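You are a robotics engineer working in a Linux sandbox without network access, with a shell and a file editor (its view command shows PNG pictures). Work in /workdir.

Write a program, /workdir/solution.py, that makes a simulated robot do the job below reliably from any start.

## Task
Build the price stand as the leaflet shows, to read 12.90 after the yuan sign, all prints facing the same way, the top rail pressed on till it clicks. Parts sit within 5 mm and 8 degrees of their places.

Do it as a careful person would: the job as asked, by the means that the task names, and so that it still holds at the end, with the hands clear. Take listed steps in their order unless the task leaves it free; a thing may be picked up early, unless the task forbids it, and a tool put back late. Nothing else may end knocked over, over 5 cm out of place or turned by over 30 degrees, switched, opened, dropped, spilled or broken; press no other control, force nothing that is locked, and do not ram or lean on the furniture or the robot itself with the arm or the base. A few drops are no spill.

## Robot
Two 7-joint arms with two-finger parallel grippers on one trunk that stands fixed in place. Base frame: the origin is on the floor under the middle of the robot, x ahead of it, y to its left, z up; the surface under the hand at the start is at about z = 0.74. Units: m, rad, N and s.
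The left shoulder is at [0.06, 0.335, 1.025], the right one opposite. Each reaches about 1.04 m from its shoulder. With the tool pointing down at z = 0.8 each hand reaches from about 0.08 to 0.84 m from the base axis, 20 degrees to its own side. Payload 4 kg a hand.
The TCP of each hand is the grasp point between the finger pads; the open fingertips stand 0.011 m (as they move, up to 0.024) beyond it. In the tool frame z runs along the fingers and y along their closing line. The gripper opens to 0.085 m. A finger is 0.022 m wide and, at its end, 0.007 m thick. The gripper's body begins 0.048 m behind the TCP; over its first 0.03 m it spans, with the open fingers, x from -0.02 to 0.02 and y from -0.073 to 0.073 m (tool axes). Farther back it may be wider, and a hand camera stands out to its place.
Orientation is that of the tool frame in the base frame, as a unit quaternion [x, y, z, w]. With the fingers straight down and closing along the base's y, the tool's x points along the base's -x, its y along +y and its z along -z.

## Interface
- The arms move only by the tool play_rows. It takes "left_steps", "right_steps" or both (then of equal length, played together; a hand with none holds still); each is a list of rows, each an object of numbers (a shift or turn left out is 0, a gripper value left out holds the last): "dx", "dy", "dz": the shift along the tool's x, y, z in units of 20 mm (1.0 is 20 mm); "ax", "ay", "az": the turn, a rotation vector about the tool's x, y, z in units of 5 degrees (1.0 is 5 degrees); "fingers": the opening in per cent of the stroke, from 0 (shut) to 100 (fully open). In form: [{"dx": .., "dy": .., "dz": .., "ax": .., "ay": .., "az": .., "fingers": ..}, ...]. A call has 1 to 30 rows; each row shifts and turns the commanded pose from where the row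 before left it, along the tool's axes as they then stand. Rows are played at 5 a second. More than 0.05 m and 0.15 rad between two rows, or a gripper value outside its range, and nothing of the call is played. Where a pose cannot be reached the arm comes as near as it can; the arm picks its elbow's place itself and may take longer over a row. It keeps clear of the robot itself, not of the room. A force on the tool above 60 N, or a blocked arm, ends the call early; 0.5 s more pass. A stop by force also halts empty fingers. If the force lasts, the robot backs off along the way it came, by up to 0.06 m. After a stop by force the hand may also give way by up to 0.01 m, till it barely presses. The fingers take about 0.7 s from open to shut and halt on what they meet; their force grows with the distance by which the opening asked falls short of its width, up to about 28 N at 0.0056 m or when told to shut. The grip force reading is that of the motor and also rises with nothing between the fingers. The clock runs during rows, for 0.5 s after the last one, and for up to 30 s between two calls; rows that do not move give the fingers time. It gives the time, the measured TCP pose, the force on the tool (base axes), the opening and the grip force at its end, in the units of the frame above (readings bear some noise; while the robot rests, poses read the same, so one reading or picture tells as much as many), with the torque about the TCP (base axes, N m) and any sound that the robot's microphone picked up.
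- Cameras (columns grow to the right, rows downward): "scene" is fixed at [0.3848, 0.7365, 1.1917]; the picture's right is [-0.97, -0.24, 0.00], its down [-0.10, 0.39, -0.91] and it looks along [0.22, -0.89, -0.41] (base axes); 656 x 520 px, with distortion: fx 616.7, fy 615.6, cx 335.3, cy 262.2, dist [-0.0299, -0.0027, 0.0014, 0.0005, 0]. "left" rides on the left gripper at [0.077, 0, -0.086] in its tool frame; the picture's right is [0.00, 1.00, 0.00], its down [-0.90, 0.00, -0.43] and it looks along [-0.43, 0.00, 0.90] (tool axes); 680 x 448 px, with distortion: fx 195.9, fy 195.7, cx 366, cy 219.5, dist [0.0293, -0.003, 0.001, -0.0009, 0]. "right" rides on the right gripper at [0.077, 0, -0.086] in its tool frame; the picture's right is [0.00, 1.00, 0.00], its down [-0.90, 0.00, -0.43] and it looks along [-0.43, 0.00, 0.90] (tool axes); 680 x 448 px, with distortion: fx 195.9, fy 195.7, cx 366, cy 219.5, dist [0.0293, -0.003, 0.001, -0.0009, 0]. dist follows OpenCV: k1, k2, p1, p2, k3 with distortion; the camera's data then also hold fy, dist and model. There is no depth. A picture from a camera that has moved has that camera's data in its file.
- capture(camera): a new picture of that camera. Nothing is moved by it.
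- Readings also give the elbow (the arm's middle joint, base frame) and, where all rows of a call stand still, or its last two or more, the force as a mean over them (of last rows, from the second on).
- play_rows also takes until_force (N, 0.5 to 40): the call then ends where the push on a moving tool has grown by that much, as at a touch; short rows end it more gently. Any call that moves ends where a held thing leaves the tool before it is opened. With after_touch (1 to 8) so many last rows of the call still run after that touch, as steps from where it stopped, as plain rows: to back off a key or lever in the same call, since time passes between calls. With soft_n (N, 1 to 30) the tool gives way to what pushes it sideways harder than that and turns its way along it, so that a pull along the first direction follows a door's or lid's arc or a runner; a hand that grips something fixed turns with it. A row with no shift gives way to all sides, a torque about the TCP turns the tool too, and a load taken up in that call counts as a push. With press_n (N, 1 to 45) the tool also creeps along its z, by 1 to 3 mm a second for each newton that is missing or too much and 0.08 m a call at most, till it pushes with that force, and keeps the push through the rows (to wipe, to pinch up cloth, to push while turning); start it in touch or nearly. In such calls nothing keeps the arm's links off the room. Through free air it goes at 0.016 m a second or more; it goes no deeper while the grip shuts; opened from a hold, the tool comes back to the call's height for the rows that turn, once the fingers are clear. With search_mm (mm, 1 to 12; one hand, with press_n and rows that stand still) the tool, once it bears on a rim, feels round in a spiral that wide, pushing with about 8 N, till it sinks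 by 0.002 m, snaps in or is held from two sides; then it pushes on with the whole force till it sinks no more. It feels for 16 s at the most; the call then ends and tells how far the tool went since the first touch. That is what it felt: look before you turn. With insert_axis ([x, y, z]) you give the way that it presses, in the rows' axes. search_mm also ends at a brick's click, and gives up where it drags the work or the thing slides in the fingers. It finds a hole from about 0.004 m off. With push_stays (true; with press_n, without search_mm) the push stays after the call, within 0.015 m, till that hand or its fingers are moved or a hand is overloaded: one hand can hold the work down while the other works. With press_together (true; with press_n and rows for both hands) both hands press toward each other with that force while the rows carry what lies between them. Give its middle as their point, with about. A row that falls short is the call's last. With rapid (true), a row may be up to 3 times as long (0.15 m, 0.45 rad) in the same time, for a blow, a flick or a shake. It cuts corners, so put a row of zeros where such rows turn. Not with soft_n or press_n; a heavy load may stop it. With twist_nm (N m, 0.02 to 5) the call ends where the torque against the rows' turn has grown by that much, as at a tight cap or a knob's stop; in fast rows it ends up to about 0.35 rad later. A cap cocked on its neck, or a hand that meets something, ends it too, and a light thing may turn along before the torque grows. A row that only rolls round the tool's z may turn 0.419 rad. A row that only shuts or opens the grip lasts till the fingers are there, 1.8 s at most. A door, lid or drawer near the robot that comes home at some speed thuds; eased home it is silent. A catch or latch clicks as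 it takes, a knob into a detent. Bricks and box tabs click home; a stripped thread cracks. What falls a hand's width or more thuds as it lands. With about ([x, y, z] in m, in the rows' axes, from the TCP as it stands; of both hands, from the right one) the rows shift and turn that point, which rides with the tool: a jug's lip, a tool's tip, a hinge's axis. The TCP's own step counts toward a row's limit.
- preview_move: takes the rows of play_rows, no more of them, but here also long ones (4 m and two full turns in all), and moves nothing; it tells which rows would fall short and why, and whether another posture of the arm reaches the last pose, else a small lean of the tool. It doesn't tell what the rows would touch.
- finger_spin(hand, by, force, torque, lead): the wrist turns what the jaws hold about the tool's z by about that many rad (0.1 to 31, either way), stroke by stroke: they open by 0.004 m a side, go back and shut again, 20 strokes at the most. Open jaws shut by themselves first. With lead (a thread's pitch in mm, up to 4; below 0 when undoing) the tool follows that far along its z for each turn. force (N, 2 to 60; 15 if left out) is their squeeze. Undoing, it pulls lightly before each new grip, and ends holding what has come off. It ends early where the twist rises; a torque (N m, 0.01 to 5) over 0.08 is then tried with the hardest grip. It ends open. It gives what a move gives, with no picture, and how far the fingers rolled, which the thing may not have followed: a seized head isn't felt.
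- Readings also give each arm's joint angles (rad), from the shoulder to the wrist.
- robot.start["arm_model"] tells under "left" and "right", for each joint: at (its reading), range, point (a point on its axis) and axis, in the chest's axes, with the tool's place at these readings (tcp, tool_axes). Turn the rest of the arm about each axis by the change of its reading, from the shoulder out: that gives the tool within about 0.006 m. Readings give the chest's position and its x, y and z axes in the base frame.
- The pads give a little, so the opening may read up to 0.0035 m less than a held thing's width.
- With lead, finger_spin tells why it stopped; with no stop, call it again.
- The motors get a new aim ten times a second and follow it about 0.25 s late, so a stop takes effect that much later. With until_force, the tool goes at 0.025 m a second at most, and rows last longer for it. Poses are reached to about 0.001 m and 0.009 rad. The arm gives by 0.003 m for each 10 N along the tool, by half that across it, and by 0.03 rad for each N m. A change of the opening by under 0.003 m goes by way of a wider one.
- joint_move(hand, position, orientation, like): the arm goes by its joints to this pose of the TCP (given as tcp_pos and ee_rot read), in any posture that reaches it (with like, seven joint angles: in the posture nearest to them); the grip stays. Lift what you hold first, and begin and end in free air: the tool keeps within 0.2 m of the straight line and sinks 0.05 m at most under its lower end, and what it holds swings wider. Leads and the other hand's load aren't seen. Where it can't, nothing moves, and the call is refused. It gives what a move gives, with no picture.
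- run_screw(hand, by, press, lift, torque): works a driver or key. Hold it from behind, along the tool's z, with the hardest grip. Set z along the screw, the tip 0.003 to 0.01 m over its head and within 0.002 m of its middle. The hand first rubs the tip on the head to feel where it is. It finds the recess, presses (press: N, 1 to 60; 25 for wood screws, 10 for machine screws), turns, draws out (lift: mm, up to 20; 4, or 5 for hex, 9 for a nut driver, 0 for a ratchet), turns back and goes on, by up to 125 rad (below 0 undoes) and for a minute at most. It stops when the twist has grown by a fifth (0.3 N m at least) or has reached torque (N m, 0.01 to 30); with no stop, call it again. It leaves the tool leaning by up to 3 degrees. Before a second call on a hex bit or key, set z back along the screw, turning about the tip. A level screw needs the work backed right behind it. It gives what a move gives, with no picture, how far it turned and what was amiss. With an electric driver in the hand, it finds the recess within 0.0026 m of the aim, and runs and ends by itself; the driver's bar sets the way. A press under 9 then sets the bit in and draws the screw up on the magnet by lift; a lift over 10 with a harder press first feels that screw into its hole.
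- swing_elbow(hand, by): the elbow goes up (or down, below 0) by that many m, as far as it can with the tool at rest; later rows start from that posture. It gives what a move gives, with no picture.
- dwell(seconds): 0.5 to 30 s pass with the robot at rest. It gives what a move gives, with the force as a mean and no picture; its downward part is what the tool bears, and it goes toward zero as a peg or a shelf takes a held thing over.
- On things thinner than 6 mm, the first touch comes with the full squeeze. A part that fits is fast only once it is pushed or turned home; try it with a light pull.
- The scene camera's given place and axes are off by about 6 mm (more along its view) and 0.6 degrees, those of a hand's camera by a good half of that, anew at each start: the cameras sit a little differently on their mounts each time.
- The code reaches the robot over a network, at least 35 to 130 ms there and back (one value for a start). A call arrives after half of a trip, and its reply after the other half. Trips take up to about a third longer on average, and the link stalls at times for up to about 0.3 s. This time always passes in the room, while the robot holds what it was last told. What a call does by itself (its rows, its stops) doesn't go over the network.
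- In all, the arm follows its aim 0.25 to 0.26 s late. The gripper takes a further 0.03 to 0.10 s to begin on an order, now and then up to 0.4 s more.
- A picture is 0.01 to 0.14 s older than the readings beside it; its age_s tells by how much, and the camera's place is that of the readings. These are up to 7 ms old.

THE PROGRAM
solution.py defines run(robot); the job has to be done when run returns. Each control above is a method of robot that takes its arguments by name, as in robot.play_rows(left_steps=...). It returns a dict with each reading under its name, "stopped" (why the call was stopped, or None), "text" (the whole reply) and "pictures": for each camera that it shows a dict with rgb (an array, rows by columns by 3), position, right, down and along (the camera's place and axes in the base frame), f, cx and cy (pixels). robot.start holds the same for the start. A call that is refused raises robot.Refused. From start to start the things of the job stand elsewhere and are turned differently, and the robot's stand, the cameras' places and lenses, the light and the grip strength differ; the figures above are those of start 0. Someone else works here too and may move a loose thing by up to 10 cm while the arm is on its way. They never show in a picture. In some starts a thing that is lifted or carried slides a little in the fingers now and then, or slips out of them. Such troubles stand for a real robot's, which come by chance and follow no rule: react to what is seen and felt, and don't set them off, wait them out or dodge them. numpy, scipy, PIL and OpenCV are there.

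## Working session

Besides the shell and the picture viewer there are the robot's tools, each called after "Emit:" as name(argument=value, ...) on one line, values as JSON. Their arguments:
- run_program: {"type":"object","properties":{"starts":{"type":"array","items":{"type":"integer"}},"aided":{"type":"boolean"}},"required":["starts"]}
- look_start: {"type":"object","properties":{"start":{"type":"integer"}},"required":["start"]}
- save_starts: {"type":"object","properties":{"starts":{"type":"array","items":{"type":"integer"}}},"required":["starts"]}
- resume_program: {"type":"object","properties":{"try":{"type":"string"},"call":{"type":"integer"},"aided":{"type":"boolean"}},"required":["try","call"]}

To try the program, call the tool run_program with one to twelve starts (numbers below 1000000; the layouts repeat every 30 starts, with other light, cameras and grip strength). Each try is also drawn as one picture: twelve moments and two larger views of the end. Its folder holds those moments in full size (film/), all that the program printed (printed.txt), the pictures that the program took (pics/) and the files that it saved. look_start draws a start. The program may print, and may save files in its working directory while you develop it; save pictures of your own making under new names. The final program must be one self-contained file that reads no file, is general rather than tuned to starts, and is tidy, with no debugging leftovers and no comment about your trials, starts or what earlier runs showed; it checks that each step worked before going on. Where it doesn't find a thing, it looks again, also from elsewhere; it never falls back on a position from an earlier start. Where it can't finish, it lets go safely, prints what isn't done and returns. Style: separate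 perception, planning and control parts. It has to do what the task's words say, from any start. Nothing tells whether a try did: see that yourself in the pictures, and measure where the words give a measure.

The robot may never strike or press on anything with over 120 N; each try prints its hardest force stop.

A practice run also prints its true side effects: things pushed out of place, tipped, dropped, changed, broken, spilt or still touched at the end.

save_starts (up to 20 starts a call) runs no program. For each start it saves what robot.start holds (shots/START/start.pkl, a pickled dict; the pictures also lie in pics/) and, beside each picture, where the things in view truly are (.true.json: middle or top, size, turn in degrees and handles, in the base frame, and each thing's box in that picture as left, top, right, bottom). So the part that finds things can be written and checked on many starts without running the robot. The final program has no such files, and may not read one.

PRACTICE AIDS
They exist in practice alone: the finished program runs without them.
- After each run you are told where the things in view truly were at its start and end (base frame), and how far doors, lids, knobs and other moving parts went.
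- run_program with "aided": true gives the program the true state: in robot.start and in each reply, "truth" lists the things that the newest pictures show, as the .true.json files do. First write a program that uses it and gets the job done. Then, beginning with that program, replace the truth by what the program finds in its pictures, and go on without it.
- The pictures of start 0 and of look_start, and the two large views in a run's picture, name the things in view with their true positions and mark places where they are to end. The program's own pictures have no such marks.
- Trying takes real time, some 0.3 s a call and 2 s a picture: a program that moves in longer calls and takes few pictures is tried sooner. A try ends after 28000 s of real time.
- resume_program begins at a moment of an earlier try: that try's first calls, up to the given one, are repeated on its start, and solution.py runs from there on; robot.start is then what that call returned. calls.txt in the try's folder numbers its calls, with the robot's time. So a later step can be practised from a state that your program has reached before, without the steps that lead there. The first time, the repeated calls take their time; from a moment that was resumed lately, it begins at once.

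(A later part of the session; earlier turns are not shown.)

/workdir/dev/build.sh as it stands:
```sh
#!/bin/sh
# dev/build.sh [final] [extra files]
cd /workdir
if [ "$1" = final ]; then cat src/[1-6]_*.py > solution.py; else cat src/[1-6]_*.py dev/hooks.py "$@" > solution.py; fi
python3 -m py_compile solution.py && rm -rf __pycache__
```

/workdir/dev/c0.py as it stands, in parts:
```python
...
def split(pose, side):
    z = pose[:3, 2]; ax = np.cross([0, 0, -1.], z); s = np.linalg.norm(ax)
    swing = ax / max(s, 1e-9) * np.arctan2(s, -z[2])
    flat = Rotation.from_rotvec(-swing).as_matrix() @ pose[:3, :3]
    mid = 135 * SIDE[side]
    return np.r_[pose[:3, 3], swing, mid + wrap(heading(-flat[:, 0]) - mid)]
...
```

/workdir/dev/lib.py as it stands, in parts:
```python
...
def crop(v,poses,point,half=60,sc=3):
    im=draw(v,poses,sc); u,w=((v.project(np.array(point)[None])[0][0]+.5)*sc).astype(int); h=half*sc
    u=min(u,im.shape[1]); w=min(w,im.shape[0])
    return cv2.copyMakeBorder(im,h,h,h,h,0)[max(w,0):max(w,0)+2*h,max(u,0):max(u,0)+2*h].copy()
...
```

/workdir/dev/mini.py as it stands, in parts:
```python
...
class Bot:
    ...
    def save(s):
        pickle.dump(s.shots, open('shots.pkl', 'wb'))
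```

```bash
cd /workdir && sh dev/build.sh final && cp -r src /tmp/src_038 && cp solution.py /tmp/solution_038.py; wc -l solution.py; sed -n 1,40p solution.py; grep -n -i -E "open\(|pickle|truth|debug|trial|start [0-9]|earlier run|print\(|time\.|import " solution.py; awk 'length>100' solution.py | wc -l; python3 -m pyflakes solution.py 2>&1 | head; grep -n "#" solution.py | grep -v "^[0-9]*:# ==" | cut -c1-150 | sed -n 1,90p
```

```text
2621 solution.py
"""Builds the price stand: foot, name plate, pole, cassette, five tiles, top rail, star.

The file has five parts: geometry, a description of the parts and the hands, perception,
planning and control. The job itself, which ties them together, comes last.
"""

import itertools
from contextlib import suppress
from dataclasses import dataclass, replace
from functools import cached_property, lru_cache

import cv2
import numpy as np
from scipy.optimize import linear_sum_assignment
from scipy.spatial.transform import Rotation

# ======================================================================================
# Geometry
# ======================================================================================

MM = 1e-3
EYE = np.eye(4)
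X, Y, Z = np.eye(3)
inv = np.linalg.inv
norm = np.linalg.norm


def frame(rotation=np.eye(3), origin=(0, 0, 0)):
    pose = np.eye(4)
    pose[:3, :3], pose[:3, 3] = rotation, origin
    return pose


def shift(x=0.0, y=0.0, z=0.0):
    return frame(origin=(x, y, z))


def turn(axis, degrees):
    return frame(Rotation.from_euler(axis, degrees, degrees=True).as_matrix())

7:import itertools
8:from contextlib import suppress
9:from dataclasses import dataclass, replace
10:from functools import cached_property, lru_cache
12:import cv2
13:import numpy as np
14:from scipy.optimize import linear_sum_assignment
15:from scipy.spatial.transform import Rotation
335:        Print(front, (-14, 14.5, -14, 15), large, 4.0, "light", -0.6),
336:        Print(back, (-13, 13, -14, 14), small, 2.4, "light", -0.2),
405:        Print(shift(z=24 * MM) @ FACE_UP, (-55, 55, -58, -20), FOOT_SLOT, 10, "dark", 0.1),
406:        Print(shift(z=52 * MM) @ FACE_UP, (-12, 12.1, 0, 24.1), FOOT_SOCKET, 5, "dark", 0.2),
417:    prints=(Print(shift(y=-2 * MM), (-54, 54, 10, 28), [[(-47, 18), (-24, 18)]], 16, "red", 0.3),),
442:        Print(
475:    prints=(Print(shift(y=-2 * MM), (-48, 49, 12, 76), [arc(0, 46, 31, 19)], 12, "red", 0.6),),
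905:        trials = states[:, None] + moves
906:        trials[..., 2] = np.maximum(trials[..., 2], TABLE)
907:        scores = rate(trials.reshape(-1, 6)).reshape(len(states), brood)
908:        states = trials[np.arange(len(states)), scores.argmax(1)]
2616:        print("The price stand is built.")
2619:        print(f"Stopped ({setback}). Not done: {', '.join(left) or 'the last check'}.")
0
python3.13: No module named pyflakes
18:# Geometry
212:# The parts and the hands
213:#
214:# A part's axes: x to the reader's right, y to the back, z up; the origin is under its middle.
257:    pose: np.ndarray  # of the tool, in the part's axes
260:    seats: bool = True  # whether the part can be put in its seat with it
261:    shallow: bool = False  # whether the fingertips have to go down to what the part lies on
372:    twins: tuple = (EYE,)  # turns that leave the part the same
373:    floors: tuple = (RACK,)  # on which it may stand at first
375:    depth: float = 0.0  # how far it goes into its seat
376:    push: float = 5.0  # the force that seats it
377:    waist: float = None  # the height of the middle of its bulk, if not that of the whole
378:    trust: float = 0.0  # that it keeps its left and right, where the print hardly tells
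379:    rests: tuple = (EYE, FACE_UP, turn("y", 90))  # how it may be turned after a fall
496:# The leaflet's steps: each part, the part that takes it, and its seat in that part's axes.
509:CARDS = ("name plate", "star")  # they stand loosely in their seats, with nothing on them
511:# The holders in which parts stand on the racks, in the part's axes.
541:# Perception
542:#
543:# A part is first found roughly by its colour in several views. Its outline is then fitted
544:# to the edges in the pictures, and its print tells which way round it is.
547:HUES = {"red": (0, 1), "yellow": (1, 2), "vivid": (0, 2)}  # the stronger and weaker channel
551:LOOSE_PARTS = {"foot": (X, Y), "top rail": (X,)}  # and the ways in which a slide shows least
553:SURE = 0.35  # the support from which a fit is believed
554:FAINT = 0.25  # the support from which it is worth going on with
597:    setbacks: int = 0  # since it took hold of its load
605:        self.lost = {}  # the last poses of parts that have to be found again
606:        self.rests = {}  # the poses in which parts were last gripped or let go
607:        self.leads = {}  # how clearly it was seen which way round a part is
941:        misleading = ALIKE.get(kind.look, ("light", "hand"))  # a hand's rim mimics a light edge
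979:    if kind.look == "yellow":  # what lies beside a tile may be lighter or darker than it
1360:# Planning
1361:#
1362:# Chooses grips, viewpoints, routes and free places from the scene alone; moves nothing.
1367:APPROACH = 40 * MM  # from how far back a hand comes in to a grip
1368:HOVER = 25 * MM  # how high a part first hangs over the mouth of its seat
1664:            cost += 2 * tool[0, 1] ** 2  # a swing between the pads is to show to the other hand
1890:# Control
1903:        self.stuck = stuck  # the arm that needs a fresh posture
1947:        self.offsets = []  # of the camera's given place from the pose that is read
1986:    # ---- Short moves ----
2049:    # ---- Long moves ----
2113:    # ---- The fingers ----
2133:        with suppress(Setback):  # a hand that passes the part on may lose it just then
2155:# The job
2160:MOST_SETBACKS = 4  # after so many, a held part is put down and gripped afresh
2168:        self.posts = dict.fromkeys(SIDE, (EYE, None))  # from where a hand last watched which seat
2332:        self.misses = {name: [] for name in KINDS}  # tool poses at which a grip has failed
2333:        self.dragged = {name: [] for name in KINDS}  # directions in which a part was drawn
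2336:    # ---- Handling ----
2493:    # ---- Steps ----
```

```bash
cd /workdir && sed -i 's/\btrials\b/young/g' src/3_perception.py && sh dev/build.sh final && sed -n 896,911p solution.py && cp solution.py /tmp/solution_038.py && md5sum solution.py
```

```text
def climb(rate, states, steps, size, count, rng, brood=24):
    """Improves the best few states that lie apart by ever smaller random steps."""
    states = states[np.argsort(-rate(states))]
    turns = size / 3 * np.c_[np.cos(2 * states[:, 5]), np.sin(2 * states[:, 5])]
    states = states[apart(np.c_[states[:, :2], turns], 0.015, count)]
    for scale in np.geomspace(1, 0.12, 12):
        moves = rng.normal(size=(len(states), brood, 6)) * steps * scale
        moves[:, 0] = 0
        young = states[:, None] + moves
        young[..., 2] = np.maximum(young[..., 2], TABLE)
        scores = rate(young.reshape(-1, 6)).reshape(len(states), brood)
        states = young[np.arange(len(states)), scores.argmax(1)]
    return states, scores.max(1)


29f622987c69aa740fb12972257badb5  solution.py
```

Emit:
run_program(starts=[503,504,505,506,507,508,509,510,511,512,513,514])

```text
start 503: the program ran to its end; ended at 662 s after 399 calls; force stops 0; side effects: none; picture: runs/038_start503/film.png
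truly, at the start (base frame, m): price stand foot middle [0.56, 0.006, 0.766], turned 18.0 degrees; square pole middle [0.605, 0.17, 0.788], turned -90.0 degrees; figure cassette middle [0.79, 0.26, 0.796], turned -90.0 degrees; yuan sign tile middle [0.6, -0.26, 0.777], turned -90.0 degrees; figure one tile middle [0.75, -0.14, 0.777], turned -90.0 degrees; figure two tile middle [0.675, -0.2, 0.777], turned -90.0 degrees; figure nine tile middle [0.6, -0.14, 0.777], turned -90.0 degrees; figure nought tile middle [0.675, -0.14, 0.777], turned -90.0 degrees; sale star middle [0.751, -0.245, 0.784], turned -90.0 degrees; name plate middle [0.605, 0.29, 0.764], turned -90.0 degrees; top rail middle [0.443, 0.231, 0.752], turned -62.0 degrees; cup price ticket middle [0.695, 0.46, 0.767], turned -180.0 degrees; figure five tile middle [0.6, -0.2, 0.777], turned -90.0 degrees; shelf divider middle [0.715, 0.505, 0.791], turned 0.0 degrees; shelf divider middle [0.715, 0.55, 0.791], turned 0.0 degrees; figure seven tile middle [0.675, -0.26, 0.777], turned -90.0 degrees
truly, at the end (base frame, m): price stand foot middle [0.483, 0.01, 0.766], turned 18.0 degrees; square pole middle [0.48, 0.022, 0.8], turned -72.0 degrees; figure cassette middle [0.48, 0.022, 0.864], turned 18.0 degrees; yuan sign tile middle [0.404, -0.003, 0.882], turned 18.0 degrees; figure one tile middle [0.442, 0.01, 0.882], turned 18.0 degrees; figure two tile middle [0.479, 0.022, 0.882], turned 18.0 degrees; figure nine tile middle [0.517, 0.034, 0.882], turned 18.0 degrees; figure nought tile middle [0.556, 0.047, 0.882], turned 18.0 degrees; sale star middle [0.479, 0.023, 0.956], turned 18.0 degrees; name plate middle [0.496, -0.03, 0.776], turned 18.0 degrees; top rail middle [0.48, 0.022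, 0.918], turned -162.0 degrees; figure five tile middle [0.6, -0.2, 0.777], turned -90.0 degrees; figure seven tile middle [0.675, -0.26, 0.777], turned -90.0 degrees; cup price ticket middle [0.695, 0.46, 0.767], turned -180.0 degrees; green paper cup middle [0.605, 0.627, 0.765], turned -105.0 degrees; shelf divider middle [0.715, 0.505, 0.791], turned 0.0 degrees
The price stand is built.

start 504: the program ran to its end; ended at 518 s after 325 calls; force stops 0; side effects: none; picture: runs/038_start504/film.png
truly, at the start (base frame, m): price stand foot middle [0.582, -0.004, 0.766], turned -175.0 degrees; square pole middle [0.555, 0.17, 0.788], turned -90.0 degrees; figure cassette middle [0.74, 0.26, 0.796], turned -90.0 degrees; yuan sign tile middle [0.55, -0.26, 0.777], turned -90.0 degrees; figure one tile middle [0.7, -0.14, 0.777], turned -90.0 degrees; figure two tile middle [0.625, -0.2, 0.777], turned -90.0 degrees; figure nine tile middle [0.55, -0.14, 0.777], turned -90.0 degrees; figure nought tile middle [0.625, -0.14, 0.777], turned -90.0 degrees; sale star middle [0.701, -0.245, 0.784], turned -90.0 degrees; name plate middle [0.555, 0.29, 0.764], turned -90.0 degrees; top rail middle [0.648, 0.257, 0.758], turned -95.0 degrees; figure five tile middle [0.55, -0.2, 0.777], turned -90.0 degrees; figure seven tile middle [0.625, -0.26, 0.777], turned -90.0 degrees; cup price ticket middle [0.645, 0.46, 0.767], turned -180.0 degrees; shelf divider middle [0.665, 0.505, 0.791], turned 0.0 degrees; shelf divider middle [0.665, 0.55, 0.791], turned 0.0 degrees
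truly, at the end (base frame, m): price stand foot middle [0.45, 0.029, 0.766], turned -175.0 degrees; square pole middle [0.451, 0.017, 0.8], turned -85.0 degrees; figure cassette middle [0.451, 0.017, 0.864], turned -175.0 degrees; yuan sign tile middle [0.531, 0.024, 0.882], turned -175.0 degrees; figure one tile middle [0.491, 0.021, 0.882], turned -175.0 degrees; figure two tile middle [0.452, 0.017, 0.882], turned -175.0 degrees; figure nine tile middle [0.412, 0.014, 0.882], turned -175.0 degrees; figure nought tile middle [0.371, 0.01, 0.882], turned -175.0 degrees; sale star middle [0.451, 0.017, 0.956], turned -175.0 degrees; name plate middle [0.446, 0.071, 0.776], turned -175.0 degrees; top rail middle [0.451, 0.017, 0.918], turned -175.0 degrees; figure five tile middle [0.55, -0.2, 0.777], turned -90.0 degrees; figure seven tile middle [0.625, -0.26, 0.777], turned -90.0 degrees; cup price ticket middle [0.645, 0.46, 0.767], turned -180.0 degrees; shelf divider middle [0.665, 0.505, 0.791], turned 0.0 degrees; shelf divider middle [0.665, 0.55, 0.791], turned 0.0 degrees
The price stand is built.

start 505: the program ran to its end; ended at 584 s after 361 calls; force stops 0; side effects: none; picture: runs/038_start505/film.png
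truly, at the start (base frame, m): price stand foot middle [0.502, -0.008, 0.766], turned 147.0 degrees; square pole middle [0.555, 0.17, 0.788], turned -90.0 degrees; figure cassette middle [0.74, 0.26, 0.796], turned -90.0 degrees; yuan sign tile middle [0.55, -0.26, 0.777], turned -90.0 degrees; figure one tile middle [0.7, -0.14, 0.777], turned -90.0 degrees; figure two tile middle [0.625, -0.2, 0.777], turned -90.0 degrees; figure nine tile middle [0.55, -0.14, 0.777], turned -90.0 degrees; figure nought tile middle [0.625, -0.14, 0.777], turned -90.0 degrees; sale star middle [0.701, -0.245, 0.784], turned -90.0 degrees; name plate middle [0.555, 0.29, 0.764], turned -90.0 degrees; top rail middle [0.634, 0.286, 0.758], turned 77.0 degrees; figure five tile middle [0.55, -0.2, 0.777], turned -90.0 degrees; figure seven tile middle [0.625, -0.26, 0.777], turned -90.0 degrees; cup price ticket middle [0.645, 0.46, 0.767], turned -180.0 degrees; shelf divider middle [0.665, 0.505, 0.791], turned 0.0 degrees; price stand leaflet middle [0.901, 0.097, 0.873], turned -93.0 degrees
truly, at the end (base frame, m): price stand foot middle [0.459, 0.026, 0.766], turned 146.0 degrees; square pole middle [0.452, 0.016, 0.8], turned -124.0 degrees; figure cassette middle [0.452, 0.016, 0.864], turned 145.0 degrees; yuan sign tile middle [0.518, -0.03, 0.882], turned 145.0 degrees; figure one tile middle [0.485, -0.007, 0.882], turned 145.0 degrees; figure two tile middle [0.452, 0.016, 0.882], turned 145.0 degrees; figure nine tile middle [0.42, 0.039, 0.882], turned 145.0 degrees; figure nought tile middle [0.387, 0.062, 0.882], turned 145.0 degrees; sale star middle [0.452, 0.016, 0.956], turned 144.0 degrees; name plate middle [0.483, 0.061, 0.776], turned 146.0 degrees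; top rail middle [0.452, 0.016, 0.918], turned -35.0 degrees; figure five tile middle [0.55, -0.2, 0.777], turned -90.0 degrees; figure seven tile middle [0.625, -0.26, 0.777], turned -90.0 degrees; cup price ticket middle [0.645, 0.46, 0.767], turned -180.0 degrees; shelf divider middle [0.665, 0.505, 0.791], turned 0.0 degrees; shelf divider middle [0.665, 0.55, 0.791], turned 0.0 degrees
The price stand is built.

start 506: the program ran to its end; ended at 700 s after 429 calls; force stops 0; side effects: none; picture: runs/038_start506/film.png
truly, at the start (base frame, m): price stand foot middle [0.684, 0.003, 0.766], turned 155.0 degrees; square pole middle [0.555, 0.17, 0.788], turned -90.0 degrees; figure cassette middle [0.74, 0.26, 0.796], turned -90.0 degrees; yuan sign tile middle [0.55, -0.26, 0.777], turned -90.0 degrees; figure one tile middle [0.7, -0.14, 0.777], turned -90.0 degrees; figure two tile middle [0.625, -0.2, 0.777], turned -90.0 degrees; figure nine tile middle [0.55, -0.14, 0.777], turned -90.0 degrees; figure nought tile middle [0.625, -0.14, 0.777], turned -90.0 degrees; sale star middle [0.701, -0.245, 0.784], turned -90.0 degrees; name plate middle [0.555, 0.29, 0.764], turned -90.0 degrees; top rail middle [0.442, 0.187, 0.752], turned 80.0 degrees; figure five tile middle [0.55, -0.2, 0.777], turned -90.0 degrees; figure seven tile middle [0.625, -0.26, 0.777], turned -90.0 degrees
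truly, at the end (base frame, m): price stand foot middle [0.459, 0.031, 0.766], turned 154.0 degrees; square pole middle [0.453, 0.021, 0.8], turned -117.0 degrees; figure cassette middle [0.453, 0.021, 0.864], turned 153.0 degrees; yuan sign tile middle [0.524, -0.015, 0.882], turned 153.0 degrees; figure one tile middle [0.489, 0.003, 0.882], turned 153.0 degrees; figure two tile middle [0.453, 0.021, 0.882], turned 153.0 degrees; figure nine tile middle [0.418, 0.039, 0.882], turned 153.0 degrees; figure nought tile middle [0.383, 0.057, 0.882], turned 153.0 degrees; sale star middle [0.453, 0.02, 0.956], turned 152.0 degrees; name plate middle [0.477, 0.07, 0.776], turned 154.0 degrees; top rail middle [0.453, 0.021, 0.918], turned 153.0 degrees; figure five tile middle [0.55, -0.2, 0.777], turned -90.0 degrees; figure seven tile middle [0.625, -0.26, 0.777], turned -90.0 degrees; cup price ticket middle [0.645, 0.46, 0.767], turned -180.0 degrees; shelf divider middle [0.665, 0.505, 0.791], turned 0.0 degrees
The price stand is built.

start 507: the program ran to its end; ended at 791 s after 501 calls; force stops 0; side effects: none; picture: runs/038_start507/film.png
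truly, at the start (base frame, m): price stand foot middle [0.669, -0.012, 0.766], turned 0.0 degrees; square pole middle [0.605, 0.12, 0.788], turned -90.0 degrees; figure cassette middle [0.79, 0.21, 0.796], turned -90.0 degrees; yuan sign tile middle [0.6, -0.31, 0.777], turned -90.0 degrees; figure one tile middle [0.75, -0.19, 0.777], turned -90.0 degrees; figure two tile middle [0.675, -0.25, 0.777], turned -90.0 degrees; figure nine tile middle [0.6, -0.19, 0.777], turned -90.0 degrees; figure nought tile middle [0.675, -0.19, 0.777], turned -90.0 degrees; sale star middle [0.751, -0.295, 0.784], turned -90.0 degrees; name plate middle [0.605, 0.24, 0.764], turned -90.0 degrees; top rail middle [0.735, 0.243, 0.758], turned 95.0 degrees; figure five tile middle [0.6, -0.25, 0.777], turned -90.0 degrees; figure seven tile middle [0.675, -0.31, 0.777], turned -90.0 degrees
truly, at the end (base frame, m): price stand foot middle [0.481, -0.037, 0.766], turned 0.0 degrees; square pole middle [0.48, -0.025, 0.8], turned -90.0 degrees; figure cassette middle [0.48, -0.025, 0.864], turned 0.0 degrees; yuan sign tile middle [0.4, -0.026, 0.882], turned 0.0 degrees; figure one tile middle [0.44, -0.025, 0.882], turned 0.0 degrees; figure two tile middle [0.48, -0.025, 0.882], turned 0.0 degrees; figure nine tile middle [0.52, -0.025, 0.882], turned 0.0 degrees; figure nought tile middle [0.56, -0.025, 0.882], turned 0.0 degrees; sale star middle [0.48, -0.026, 0.956], turned 0.0 degrees; name plate middle [0.48, -0.082, 0.776], turned 0.0 degrees; top rail middle [0.48, -0.025, 0.918], turned 1.0 degrees; figure five tile middle [0.6, -0.25, 0.777], turned -90.0 degrees; figure seven tile middle [0.675, -0.31, 0.777], turned -90.0 degrees; cup price ticket middle [0.695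, 0.41, 0.767], turned -180.0 degrees; shelf divider middle [0.715, 0.455, 0.791], turned 0.0 degrees; shelf divider middle [0.715, 0.5, 0.791], turned 0.0 degrees
The price stand is built.

start 508: the program ran to its end; ended at 531 s after 334 calls; force stops 0; side effects: none; picture: runs/038_start508/film.png
truly, at the start (base frame, m): price stand foot middle [0.568, 0.017, 0.766], turned 27.0 degrees; square pole middle [0.555, 0.17, 0.788], turned -90.0 degrees; figure cassette middle [0.74, 0.26, 0.796], turned -90.0 degrees; yuan sign tile middle [0.55, -0.26, 0.777], turned -90.0 degrees; figure one tile middle [0.7, -0.14, 0.777], turned -90.0 degrees; figure two tile middle [0.625, -0.2, 0.777], turned -90.0 degrees; figure nine tile middle [0.55, -0.14, 0.777], turned -90.0 degrees; figure nought tile middle [0.625, -0.14, 0.777], turned -90.0 degrees; sale star middle [0.701, -0.245, 0.784], turned -90.0 degrees; name plate middle [0.555, 0.29, 0.764], turned -90.0 degrees; top rail middle [0.38, 0.233, 0.752], turned -107.0 degrees; figure five tile middle [0.55, -0.2, 0.777], turned -90.0 degrees; cup price ticket middle [0.645, 0.46, 0.767], turned -180.0 degrees; figure seven tile middle [0.625, -0.26, 0.777], turned -90.0 degrees; shelf divider middle [0.665, 0.505, 0.791], turned 0.0 degrees; shelf divider middle [0.665, 0.55, 0.791], turned 0.0 degrees
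truly, at the end (base frame, m): price stand foot middle [0.46, 0.009, 0.766], turned 29.0 degrees; square pole middle [0.454, 0.019, 0.8], turned -151.0 degrees; figure cassette middle [0.454, 0.019, 0.864], turned 29.0 degrees; yuan sign tile middle [0.385, -0.02, 0.882], turned 29.0 degrees; figure one tile middle [0.42, 0.0, 0.882], turned 29.0 degrees; figure two tile middle [0.455, 0.019, 0.882], turned 29.0 degrees; figure nine tile middle [0.489, 0.038, 0.882], turned 29.0 degrees; figure nought tile middle [0.524, 0.058, 0.882], turned 29.0 degrees; sale star middle [0.454, 0.02, 0.956], turned 30.0 degrees; name plate middle [0.481, -0.029, 0.776], turned 29.0 degrees; top rail middle [0.454, 0.019, 0.918], turned -151.0 degrees; figure five tile middle [0.55, -0.2, 0.777], turned -90.0 degrees; figure seven tile middle [0.625, -0.26, 0.777], turned -90.0 degrees; cup price ticket middle [0.645, 0.46, 0.767], turned -180.0 degrees; shelf divider middle [0.665, 0.505, 0.791], turned 0.0 degrees; green paper cup middle [0.555, 0.627, 0.765], turned -105.0 degrees
The price stand is built.

start 509: the program ran to its end; ended at 559 s after 362 calls; force stops 0; side effects: none; picture: runs/038_start509/film.png
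truly, at the start (base frame, m): price stand foot middle [0.692, 0.011, 0.766], turned -33.0 degrees; square pole middle [0.555, 0.17, 0.788], turned -90.0 degrees; figure cassette middle [0.74, 0.26, 0.796], turned -90.0 degrees; yuan sign tile middle [0.55, -0.26, 0.777], turned -90.0 degrees; figure one tile middle [0.7, -0.14, 0.777], turned -90.0 degrees; figure two tile middle [0.625, -0.2, 0.777], turned -90.0 degrees; figure nine tile middle [0.55, -0.14, 0.777], turned -90.0 degrees; figure nought tile middle [0.625, -0.14, 0.777], turned -90.0 degrees; sale star middle [0.701, -0.245, 0.784], turned -90.0 degrees; name plate middle [0.555, 0.29, 0.764], turned -90.0 degrees; top rail middle [0.397, 0.108, 0.752], turned -120.0 degrees; figure five tile middle [0.55, -0.2, 0.777], turned -90.0 degrees; figure seven tile middle [0.625, -0.26, 0.777], turned -90.0 degrees; cup price ticket middle [0.645, 0.46, 0.767], turned -180.0 degrees; shelf divider middle [0.665, 0.505, 0.791], turned 0.0 degrees; shelf divider middle [0.665, 0.55, 0.791], turned 0.0 degrees
truly, at the end (base frame, m): price stand foot middle [0.454, 0.018, 0.766], turned -33.0 degrees; square pole middle [0.46, 0.028, 0.8], turned -123.0 degrees; figure cassette middle [0.461, 0.028, 0.864], turned -33.0 degrees; yuan sign tile middle [0.394, 0.072, 0.882], turned -33.0 degrees; figure one tile middle [0.427, 0.05, 0.882], turned -33.0 degrees; figure two tile middle [0.461, 0.028, 0.882], turned -33.0 degrees; figure nine tile middle [0.494, 0.006, 0.882], turned -33.0 degrees; figure nought tile middle [0.528, -0.016, 0.882], turned -33.0 degrees; sale star middle [0.462, 0.029, 0.956], turned -34.0 degrees; name plate middle [0.431, -0.018, 0.776], turned -33.0 degrees; top rail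 middle [0.461, 0.028, 0.918], turned 147.0 degrees; figure five tile middle [0.55, -0.2, 0.777], turned -90.0 degrees; figure seven tile middle [0.625, -0.26, 0.777], turned -90.0 degrees; cup price ticket middle [0.645, 0.46, 0.767], turned -180.0 degrees; shelf divider middle [0.665, 0.505, 0.791], turned 0.0 degrees; green paper cup middle [0.555, 0.627, 0.765], turned -105.0 degrees
The price stand is built.

start 510: the program ran to its end; ended at 507 s after 319 calls; force stops 0; side effects: none; picture: runs/038_start510/film.png
truly, at the start (base frame, m): price stand foot middle [0.728, -0.066, 0.766], turned -85.0 degrees; square pole middle [0.555, 0.07, 0.788], turned -90.0 degrees; figure cassette middle [0.74, 0.16, 0.796], turned -90.0 degrees; yuan sign tile middle [0.55, -0.36, 0.777], turned -90.0 degrees; figure one tile middle [0.7, -0.24, 0.777], turned -90.0 degrees; figure two tile middle [0.625, -0.3, 0.777], turned -90.0 degrees; figure nine tile middle [0.55, -0.24, 0.777], turned -90.0 degrees; figure nought tile middle [0.625, -0.24, 0.777], turned -90.0 degrees; sale star middle [0.701, -0.345, 0.784], turned -90.0 degrees; name plate middle [0.555, 0.19, 0.764], turned -90.0 degrees; top rail middle [0.66, 0.201, 0.758], turned 69.0 degrees; figure five tile middle [0.55, -0.3, 0.777], turned -90.0 degrees; figure seven tile middle [0.625, -0.36, 0.777], turned -90.0 degrees; cup price ticket middle [0.645, 0.36, 0.767], turned -180.0 degrees; shelf divider middle [0.665, 0.405, 0.791], turned 0.0 degrees; shelf divider middle [0.665, 0.45, 0.791], turned 0.0 degrees
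truly, at the end (base frame, m): price stand foot middle [0.442, -0.085, 0.766], turned -86.0 degrees; square pole middle [0.454, -0.084, 0.8], turned -86.0 degrees; figure cassette middle [0.454, -0.084, 0.864], turned -86.0 degrees; yuan sign tile middle [0.448, -0.004, 0.882], turned -85.0 degrees; figure one tile middle [0.451, -0.045, 0.882], turned -85.0 degrees; figure two tile middle [0.454, -0.084, 0.882], turned -85.0 degrees; figure nine tile middle [0.456, -0.124, 0.882], turned -85.0 degrees; figure nought tile middle [0.46, -0.163, 0.882], turned -85.0 degrees; sale star middle [0.456, -0.084, 0.956], turned -86.0 degrees; name plate middle [0.399, -0.088, 0.776], turned -85.0 degrees; top rail middle [0.454, -0.084, 0.918], turned 94.0 degrees; figure five tile middle [0.55, -0.3, 0.777], turned -90.0 degrees; figure seven tile middle [0.625, -0.36, 0.777], turned -90.0 degrees; cup price ticket middle [0.645, 0.36, 0.767], turned -180.0 degrees; shelf divider middle [0.665, 0.405, 0.791], turned 0.0 degrees; shelf divider middle [0.665, 0.45, 0.791], turned 0.0 degrees
The price stand is built.

start 511: the program ran to its end; ended at 672 s after 417 calls; force stops 0; side effects: none; picture: runs/038_start511/film.png
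truly, at the start (base frame, m): price stand foot middle [0.625, 0.008, 0.766], turned -11.0 degrees; square pole middle [0.555, 0.17, 0.788], turned -90.0 degrees; figure cassette middle [0.74, 0.26, 0.796], turned -90.0 degrees; yuan sign tile middle [0.55, -0.26, 0.777], turned -90.0 degrees; figure one tile middle [0.7, -0.14, 0.777], turned -90.0 degrees; figure two tile middle [0.625, -0.2, 0.777], turned -90.0 degrees; figure nine tile middle [0.55, -0.14, 0.777], turned -90.0 degrees; figure nought tile middle [0.625, -0.14, 0.777], turned -90.0 degrees; sale star middle [0.701, -0.245, 0.784], turned -90.0 degrees; name plate middle [0.555, 0.29, 0.764], turned -90.0 degrees; top rail middle [0.633, 0.303, 0.758], turned -73.0 degrees; figure five tile middle [0.55, -0.2, 0.777], turned -90.0 degrees; figure seven tile middle [0.625, -0.26, 0.777], turned -90.0 degrees; cup price ticket middle [0.645, 0.46, 0.767], turned -180.0 degrees; shelf divider middle [0.665, 0.505, 0.791], turned 0.0 degrees; shelf divider middle [0.665, 0.55, 0.791], turned 0.0 degrees
truly, at the end (base frame, m): price stand foot middle [0.454, 0.014, 0.766], turned -11.0 degrees; figure cassette middle [0.456, 0.026, 0.864], turned -11.0 degrees; yuan sign tile middle [0.379, 0.042, 0.882], turned -12.0 degrees; figure one tile middle [0.418, 0.034, 0.882], turned -12.0 degrees; figure two tile middle [0.457, 0.026, 0.882], turned -12.0 degrees; figure nine tile middle [0.495, 0.018, 0.882], turned -11.0 degrees; figure nought tile middle [0.534, 0.01, 0.882], turned -11.0 degrees; sale star middle [0.456, 0.027, 0.956], turned -12.0 degrees; name plate middle [0.446, -0.028, 0.776], turned -11.0 degrees; top rail middle [0.456, 0.026, 0.918], turned 169.0 degrees; figure five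 tile middle [0.55, -0.2, 0.777], turned -90.0 degrees; figure seven tile middle [0.625, -0.26, 0.777], turned -90.0 degrees; cup price ticket middle [0.645, 0.46, 0.767], turned -180.0 degrees; shelf divider middle [0.665, 0.505, 0.791], turned 0.0 degrees; green paper cup middle [0.555, 0.627, 0.765], turned -105.0 degrees; shelf divider middle [0.665, 0.55, 0.791], turned 0.0 degrees
The price stand is built.

start 512: the program ran to its end; ended at 855 s after 513 calls; force stops 0; side effects: none; picture: runs/038_start512/film.png
truly, at the start (base frame, m): price stand foot middle [0.494, -0.031, 0.766], turned 86.0 degrees; square pole middle [0.605, 0.17, 0.788], turned -90.0 degrees; figure cassette middle [0.79, 0.26, 0.796], turned -90.0 degrees; yuan sign tile middle [0.6, -0.26, 0.777], turned -90.0 degrees; figure one tile middle [0.75, -0.14, 0.777], turned -90.0 degrees; figure two tile middle [0.675, -0.2, 0.777], turned -90.0 degrees; figure nine tile middle [0.6, -0.14, 0.777], turned -90.0 degrees; figure nought tile middle [0.675, -0.14, 0.777], turned -90.0 degrees; sale star middle [0.751, -0.245, 0.784], turned -90.0 degrees; name plate middle [0.605, 0.29, 0.764], turned -90.0 degrees; top rail middle [0.581, 0.099, 0.752], turned -175.0 degrees; figure five tile middle [0.6, -0.2, 0.777], turned -90.0 degrees; figure seven tile middle [0.675, -0.26, 0.777], turned -90.0 degrees; cup price ticket middle [0.695, 0.46, 0.767], turned -180.0 degrees
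truly, at the end (base frame, m): price stand foot middle [0.483, 0.012, 0.766], turned 86.0 degrees; square pole middle [0.471, 0.012, 0.8], turned -94.0 degrees; figure cassette middle [0.471, 0.012, 0.864], turned 85.0 degrees; yuan sign tile middle [0.465, -0.067, 0.882], turned 85.0 degrees; figure one tile middle [0.468, -0.027, 0.882], turned 85.0 degrees; figure two tile middle [0.471, 0.012, 0.882], turned 86.0 degrees; figure nine tile middle [0.474, 0.052, 0.882], turned 86.0 degrees; figure nought tile middle [0.477, 0.092, 0.882], turned 85.0 degrees; sale star middle [0.469, 0.012, 0.956], turned 85.0 degrees; name plate middle [0.525, 0.008, 0.776], turned 86.0 degrees; top rail middle [0.471, 0.012, 0.918], turned 85.0 degrees; figure five tile middle [0.6, -0.2, 0.777], turned -90.0 degrees; figure seven tile middle [0.675, -0.26, 0.777], turned -90.0 degrees; cup price ticket middle [0.695, 0.46, 0.767], turned -180.0 degrees; green paper cup middle [0.605, 0.627, 0.765], turned -105.0 degrees; shelf divider middle [0.715, 0.505, 0.791], turned 0.0 degrees
The price stand is built.

start 513: the program ran to its end; ended at 563 s after 382 calls; force stops 0; side effects: none; picture: runs/038_start513/film.png
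truly, at the start (base frame, m): price stand foot middle [0.68, -0.032, 0.766], turned -108.0 degrees; square pole middle [0.555, 0.12, 0.788], turned -90.0 degrees; figure cassette middle [0.74, 0.21, 0.796], turned -90.0 degrees; yuan sign tile middle [0.55, -0.31, 0.777], turned -90.0 degrees; figure one tile middle [0.7, -0.19, 0.777], turned -90.0 degrees; figure two tile middle [0.625, -0.25, 0.777], turned -90.0 degrees; figure nine tile middle [0.55, -0.19, 0.777], turned -90.0 degrees; figure nought tile middle [0.625, -0.19, 0.777], turned -90.0 degrees; sale star middle [0.701, -0.295, 0.784], turned -90.0 degrees; name plate middle [0.555, 0.24, 0.764], turned -90.0 degrees; top rail middle [0.443, -0.05, 0.752], turned 90.0 degrees; figure five tile middle [0.55, -0.25, 0.777], turned -90.0 degrees; figure seven tile middle [0.625, -0.31, 0.777], turned -90.0 degrees
truly, at the end (base frame, m): price stand foot middle [0.441, -0.023, 0.766], turned -109.0 degrees; square pole middle [0.453, -0.027, 0.8], turned -109.0 degrees; figure cassette middle [0.453, -0.027, 0.864], turned -109.0 degrees; yuan sign tile middle [0.479, 0.049, 0.882], turned -109.0 degrees; figure one tile middle [0.466, 0.011, 0.882], turned -109.0 degrees; figure two tile middle [0.453, -0.026, 0.882], turned -109.0 degrees; figure nine tile middle [0.44, -0.064, 0.882], turned -109.0 degrees; figure nought tile middle [0.427, -0.102, 0.882], turned -109.0 degrees; sale star middle [0.453, -0.027, 0.956], turned -109.0 degrees; name plate middle [0.401, -0.009, 0.776], turned -109.0 degrees; top rail middle [0.453, -0.027, 0.918], turned 71.0 degrees; figure five tile middle [0.55, -0.25, 0.777], turned -90.0 degrees; figure seven tile middle [0.625, -0.31, 0.777], turned -90.0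 degrees; cup price ticket middle [0.645, 0.41, 0.767], turned -180.0 degrees; green paper cup middle [0.555, 0.577, 0.765], turned -105.0 degrees; shelf divider middle [0.665, 0.455, 0.791], turned 0.0 degrees
The price stand is built.

start 514: the program ran to its end; ended at 703 s after 441 calls; force stops 0; side effects: none; picture: runs/038_start514/film.png
truly, at the start (base frame, m): price stand foot middle [0.623, 0.017, 0.766], turned -86.0 degrees; square pole middle [0.555, 0.17, 0.788], turned -90.0 degrees; figure cassette middle [0.74, 0.26, 0.796], turned -90.0 degrees; yuan sign tile middle [0.55, -0.26, 0.777], turned -90.0 degrees; figure one tile middle [0.7, -0.14, 0.777], turned -90.0 degrees; figure two tile middle [0.625, -0.2, 0.777], turned -90.0 degrees; figure nine tile middle [0.55, -0.14, 0.777], turned -90.0 degrees; figure nought tile middle [0.625, -0.14, 0.777], turned -90.0 degrees; sale star middle [0.701, -0.245, 0.784], turned -90.0 degrees; name plate middle [0.555, 0.29, 0.764], turned -90.0 degrees; top rail middle [0.446, 0.034, 0.752], turned -104.0 degrees; figure five tile middle [0.55, -0.2, 0.777], turned -90.0 degrees; cup price ticket middle [0.645, 0.46, 0.767], turned -180.0 degrees; figure seven tile middle [0.625, -0.26, 0.777], turned -90.0 degrees; shelf divider middle [0.665, 0.505, 0.791], turned 0.0 degrees; shelf divider middle [0.665, 0.55, 0.791], turned 0.0 degrees
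truly, at the end (base frame, m): price stand foot middle [0.44, 0.02, 0.766], turned -86.0 degrees; figure cassette middle [0.452, 0.021, 0.864], turned -86.0 degrees; sale star middle [0.452, 0.021, 0.956], turned -86.0 degrees; name plate middle [0.397, 0.017, 0.776], turned -86.0 degrees; top rail middle [0.452, 0.021, 0.918], turned -86.0 degrees; figure five tile middle [0.55, -0.2, 0.777], turned -90.0 degrees; figure seven tile middle [0.625, -0.26, 0.777], turned -90.0 degrees; cup price ticket middle [0.645, 0.46, 0.767], turned -180.0 degrees; shelf divider middle [0.665, 0.505, 0.791], turned 0.0 degrees; green paper cup middle [0.555, 0.627, 0.765], turned -105.0 degrees; shelf divider middle [0.665, 0.55, 0.791], turned 0.0 degrees
The price stand is built.
```

```bash
cd /workdir && sed -n '1,6p;60,66p' runs/038_start512/calls.txt | cut -c1-220; for d in runs/038_*; do echo "$d $(grep -c -i 'left the tool' $d/calls.txt) $(grep -c -i thud $d/calls.txt) $(grep -c -i dwell $d/calls.txt) $(grep -c -i joint_move $d/calls.txt)"; done; python3 - <<'E'
import glob
from PIL import Image
fs=sorted(glob.glob('runs/038_start514/pics/*.png'), key=lambda f:int(f.split('/')[-1].split('_')[0]))
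sel=fs[-3:]
W=Image.new('RGB',(1530,336))
for i,f in enumerate(sel): W.paste(Image.open(f).resize((510,336)),(i*510,0))
W.save('v/a.png')
E
```

```text
1 3.1 s joint_move
2 6.4 s joint_move
3 9.9 s play_rows
4 10.0 s capture
5 11.6 s play_rows
6 11.6 s capture
60 133.1 s play_rows
61 137.4 s play_rows
62 140.7 s play_rows
63 142.7 s play_rows
64 142.7 s capture
65 143.8 s play_rows
66 145.6 s play_rows
runs/038_start503 0 0 3 2
runs/038_start504 0 0 0 2
runs/038_start505 0 0 0 2
runs/038_start506 0 0 3 2
runs/038_start507 0 0 4 2
runs/038_start508 0 0 0 2
runs/038_start509 0 0 0 2
runs/038_start510 0 0 0 2
runs/038_start511 0 0 1 2
runs/038_start512 0 0 4 2
runs/038_start513 0 0 0 2
runs/038_start514 0 0 2 2
```

View /workdir/v/a.png

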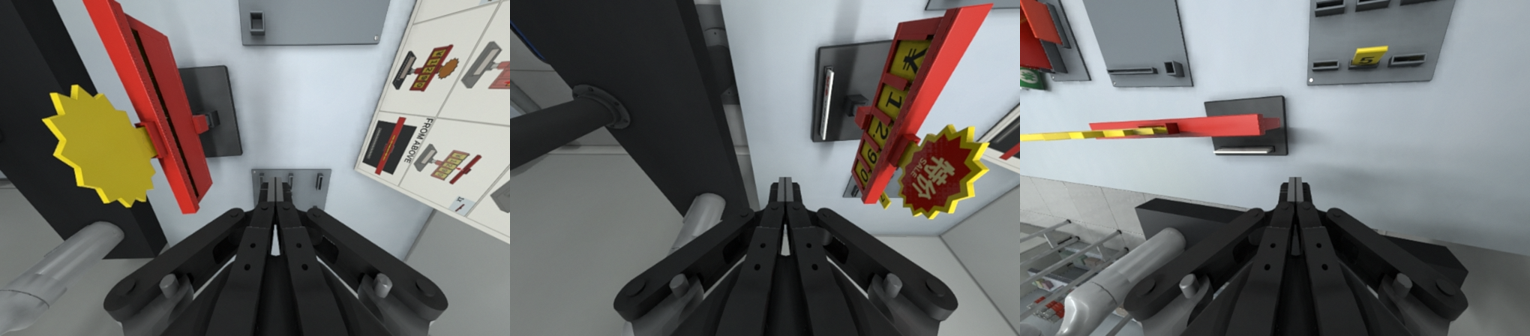

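```bash
cd /workdir && grep capture runs/038_start511/calls.txt | head -14 | cut -d' ' -f1 | tr '\n' ' '; echo; ls runs/038_start511/pics/*.png | xargs -n1 basename | sort -n | head -18 | tr '\n' ' '; echo; python3 - <<'E'
import glob
from PIL import Image, ImageDraw
items=[]
for s in (503,506,507,511,512,514):
    d=f'runs/038_start{s}'
    calls=[l.split() for l in open(d+'/calls.txt') if l[0].isdigit()]
    caps=[int(c[0]) for c in calls if c[3]=='capture']
    fs=sorted(glob.glob(d+'/pics/*.png'), key=lambda f:int(f.split('/')[-1].split('_')[0]))
    fs=[f for f in fs if not f.split('/')[-1].startswith('000')]
    print(s,len(caps),len(fs))
    for c in calls:
        if c[3]=='dwell':
            k=sum(x<int(c[0]) for x in caps)
            prev=calls[int(c[0])-2][3]
            items.append((f'{s} t={c[1]} after {prev}',[fs[k-1],fs[min(k+3,len(fs)-1)],fs[min(k+6,len(fs)-1)]]))
w,h=300,198
for part,chunk in enumerate((items[:10],items[10:])):
    W=Image.new('RGB',(w*6+10,h*((len(chunk)+1)//2)))
    for i,(t,ff) in enumerate(chunk):
        for j,f in enumerate(ff):
            im=Image.open(f).resize((w,h))
            if j==0: ImageDraw.Draw(im).text((3,3),t,fill=(0,255,0))
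            W.paste(im,((i%2)*(3*w+10)+j*w,(i//2)*h))
    W.save(f'v/set{part}.png')
E
```

```text
4 6 8 10 13 16 18 20 22 25 29 42 44 46 
000_left.png 000_right.png 000_scene.png 005_left.png 008_left.png 010_left.png 013_left.png 016_left.png 020_right.png 023_right.png 025_right.png 028_right.png 031_right.png 037_left.png 053_left.png 055_left.png 058_left.png 065_left.png 
503 113 113
506 121 121
507 141 141
511 109 109
512 130 130
514 125 125
```

View /workdir/v/set0.png

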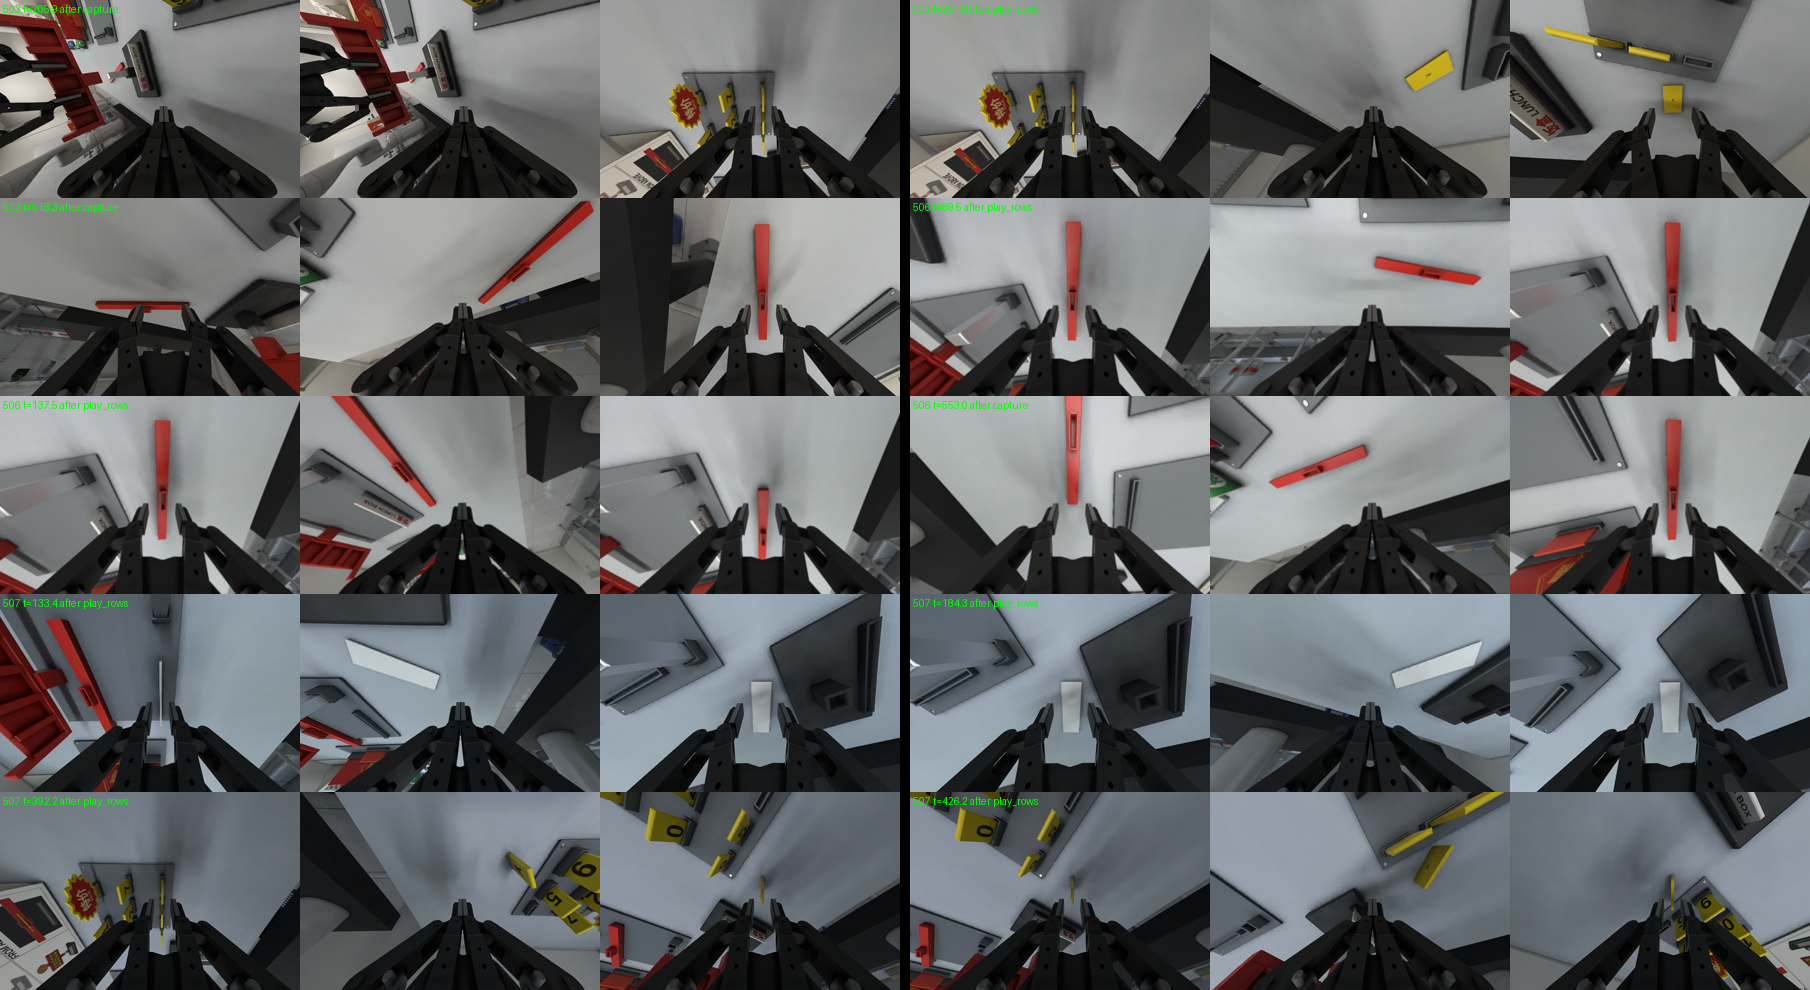

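View /workdir/v/set1.png

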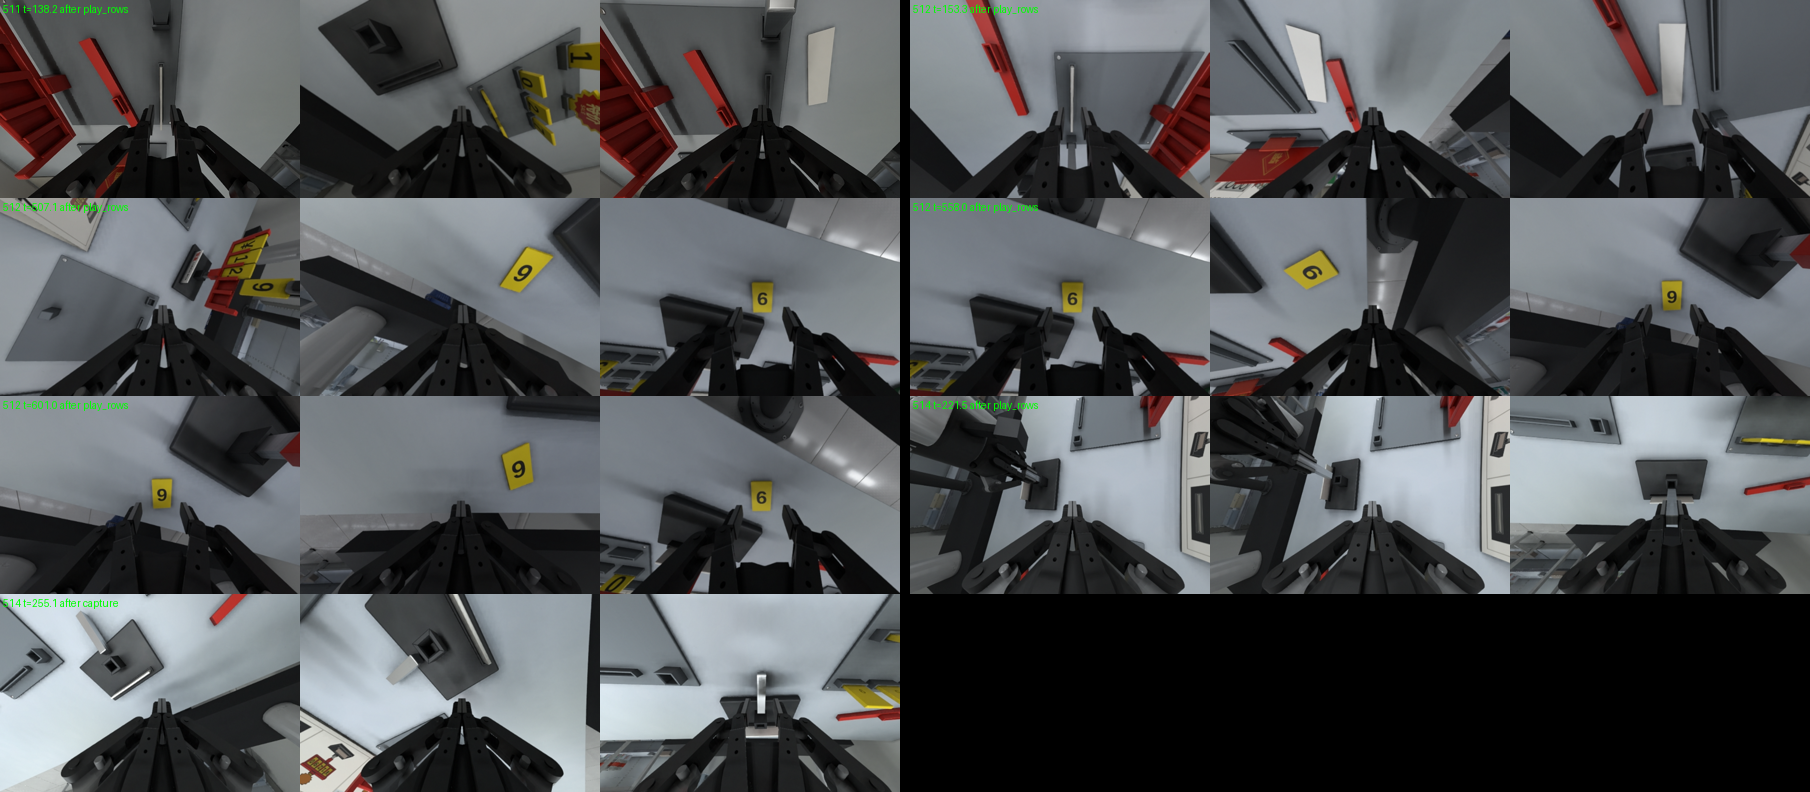

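```bash
cd /workdir && awk '$2>=195 && $2<=256' runs/038_start514/calls.txt | awk '{printf "%s:%s:%s ", $1,$2,substr($4,1,4)}'; echo; python3 - <<'E'
import glob
from PIL import Image, ImageDraw
d='runs/038_start514'
calls=[l.split() for l in open(d+'/calls.txt') if l[0].isdigit()]
caps=[c for c in calls if c[3]=='capture']
fs=sorted(glob.glob(d+'/pics/*.png'), key=lambda f:int(f.split('/')[-1].split('_')[0]))
fs=[f for f in fs if not f.split('/')[-1].startswith('000')]
sel=[(c,f) for c,f in zip(caps,fs) if 195<float(c[1])<256]
print(len(sel))
w,h=330,300
W=Image.new('RGB',(w*6,h*((len(sel)+5)//6)))
for i,(c,f) in enumerate(sel):
    im=Image.open(f).crop((170,20,500,320))
    ImageDraw.Draw(im).text((3,3),c[1]+' '+f.split('/')[-1],fill=(0,255,0))
    W.paste(im,((i%6)*w,(i//6)*h))
W.save('v/a.png')
E
```

```text
96:195.8:play 97:197.6:play 98:197.7:capt 99:197.9:capt 100:205.5:play 101:206.6:play 102:207.6:play 103:207.7:capt 104:207.9:capt 105:209.8:play 106:214.0:play 107:214.2:capt 108:214.3:capt 109:217.4:play 110:219.9:play 111:221.5:dwel 112:222.6:play 113:223.4:play 114:223.6:capt 115:223.7:capt 116:228.3:play 117:229.3:play 118:230.4:play 119:231.4:play 120:231.6:capt 121:231.7:capt 122:232.8:play 123:233.9:play 124:234.0:capt 125:234.2:capt 126:235.2:play 127:236.3:play 128:237.3:play 129:238.3:play 130:238.4:capt 131:238.6:capt 132:239.6:play 133:241.6:play 134:245.8:play 135:247.2:play 136:248.4:play 137:248.6:capt 138:248.8:capt 139:250.8:play 140:250.9:capt 141:253.1:play 142:253.2:capt 143:255.1:dwel 
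18
```

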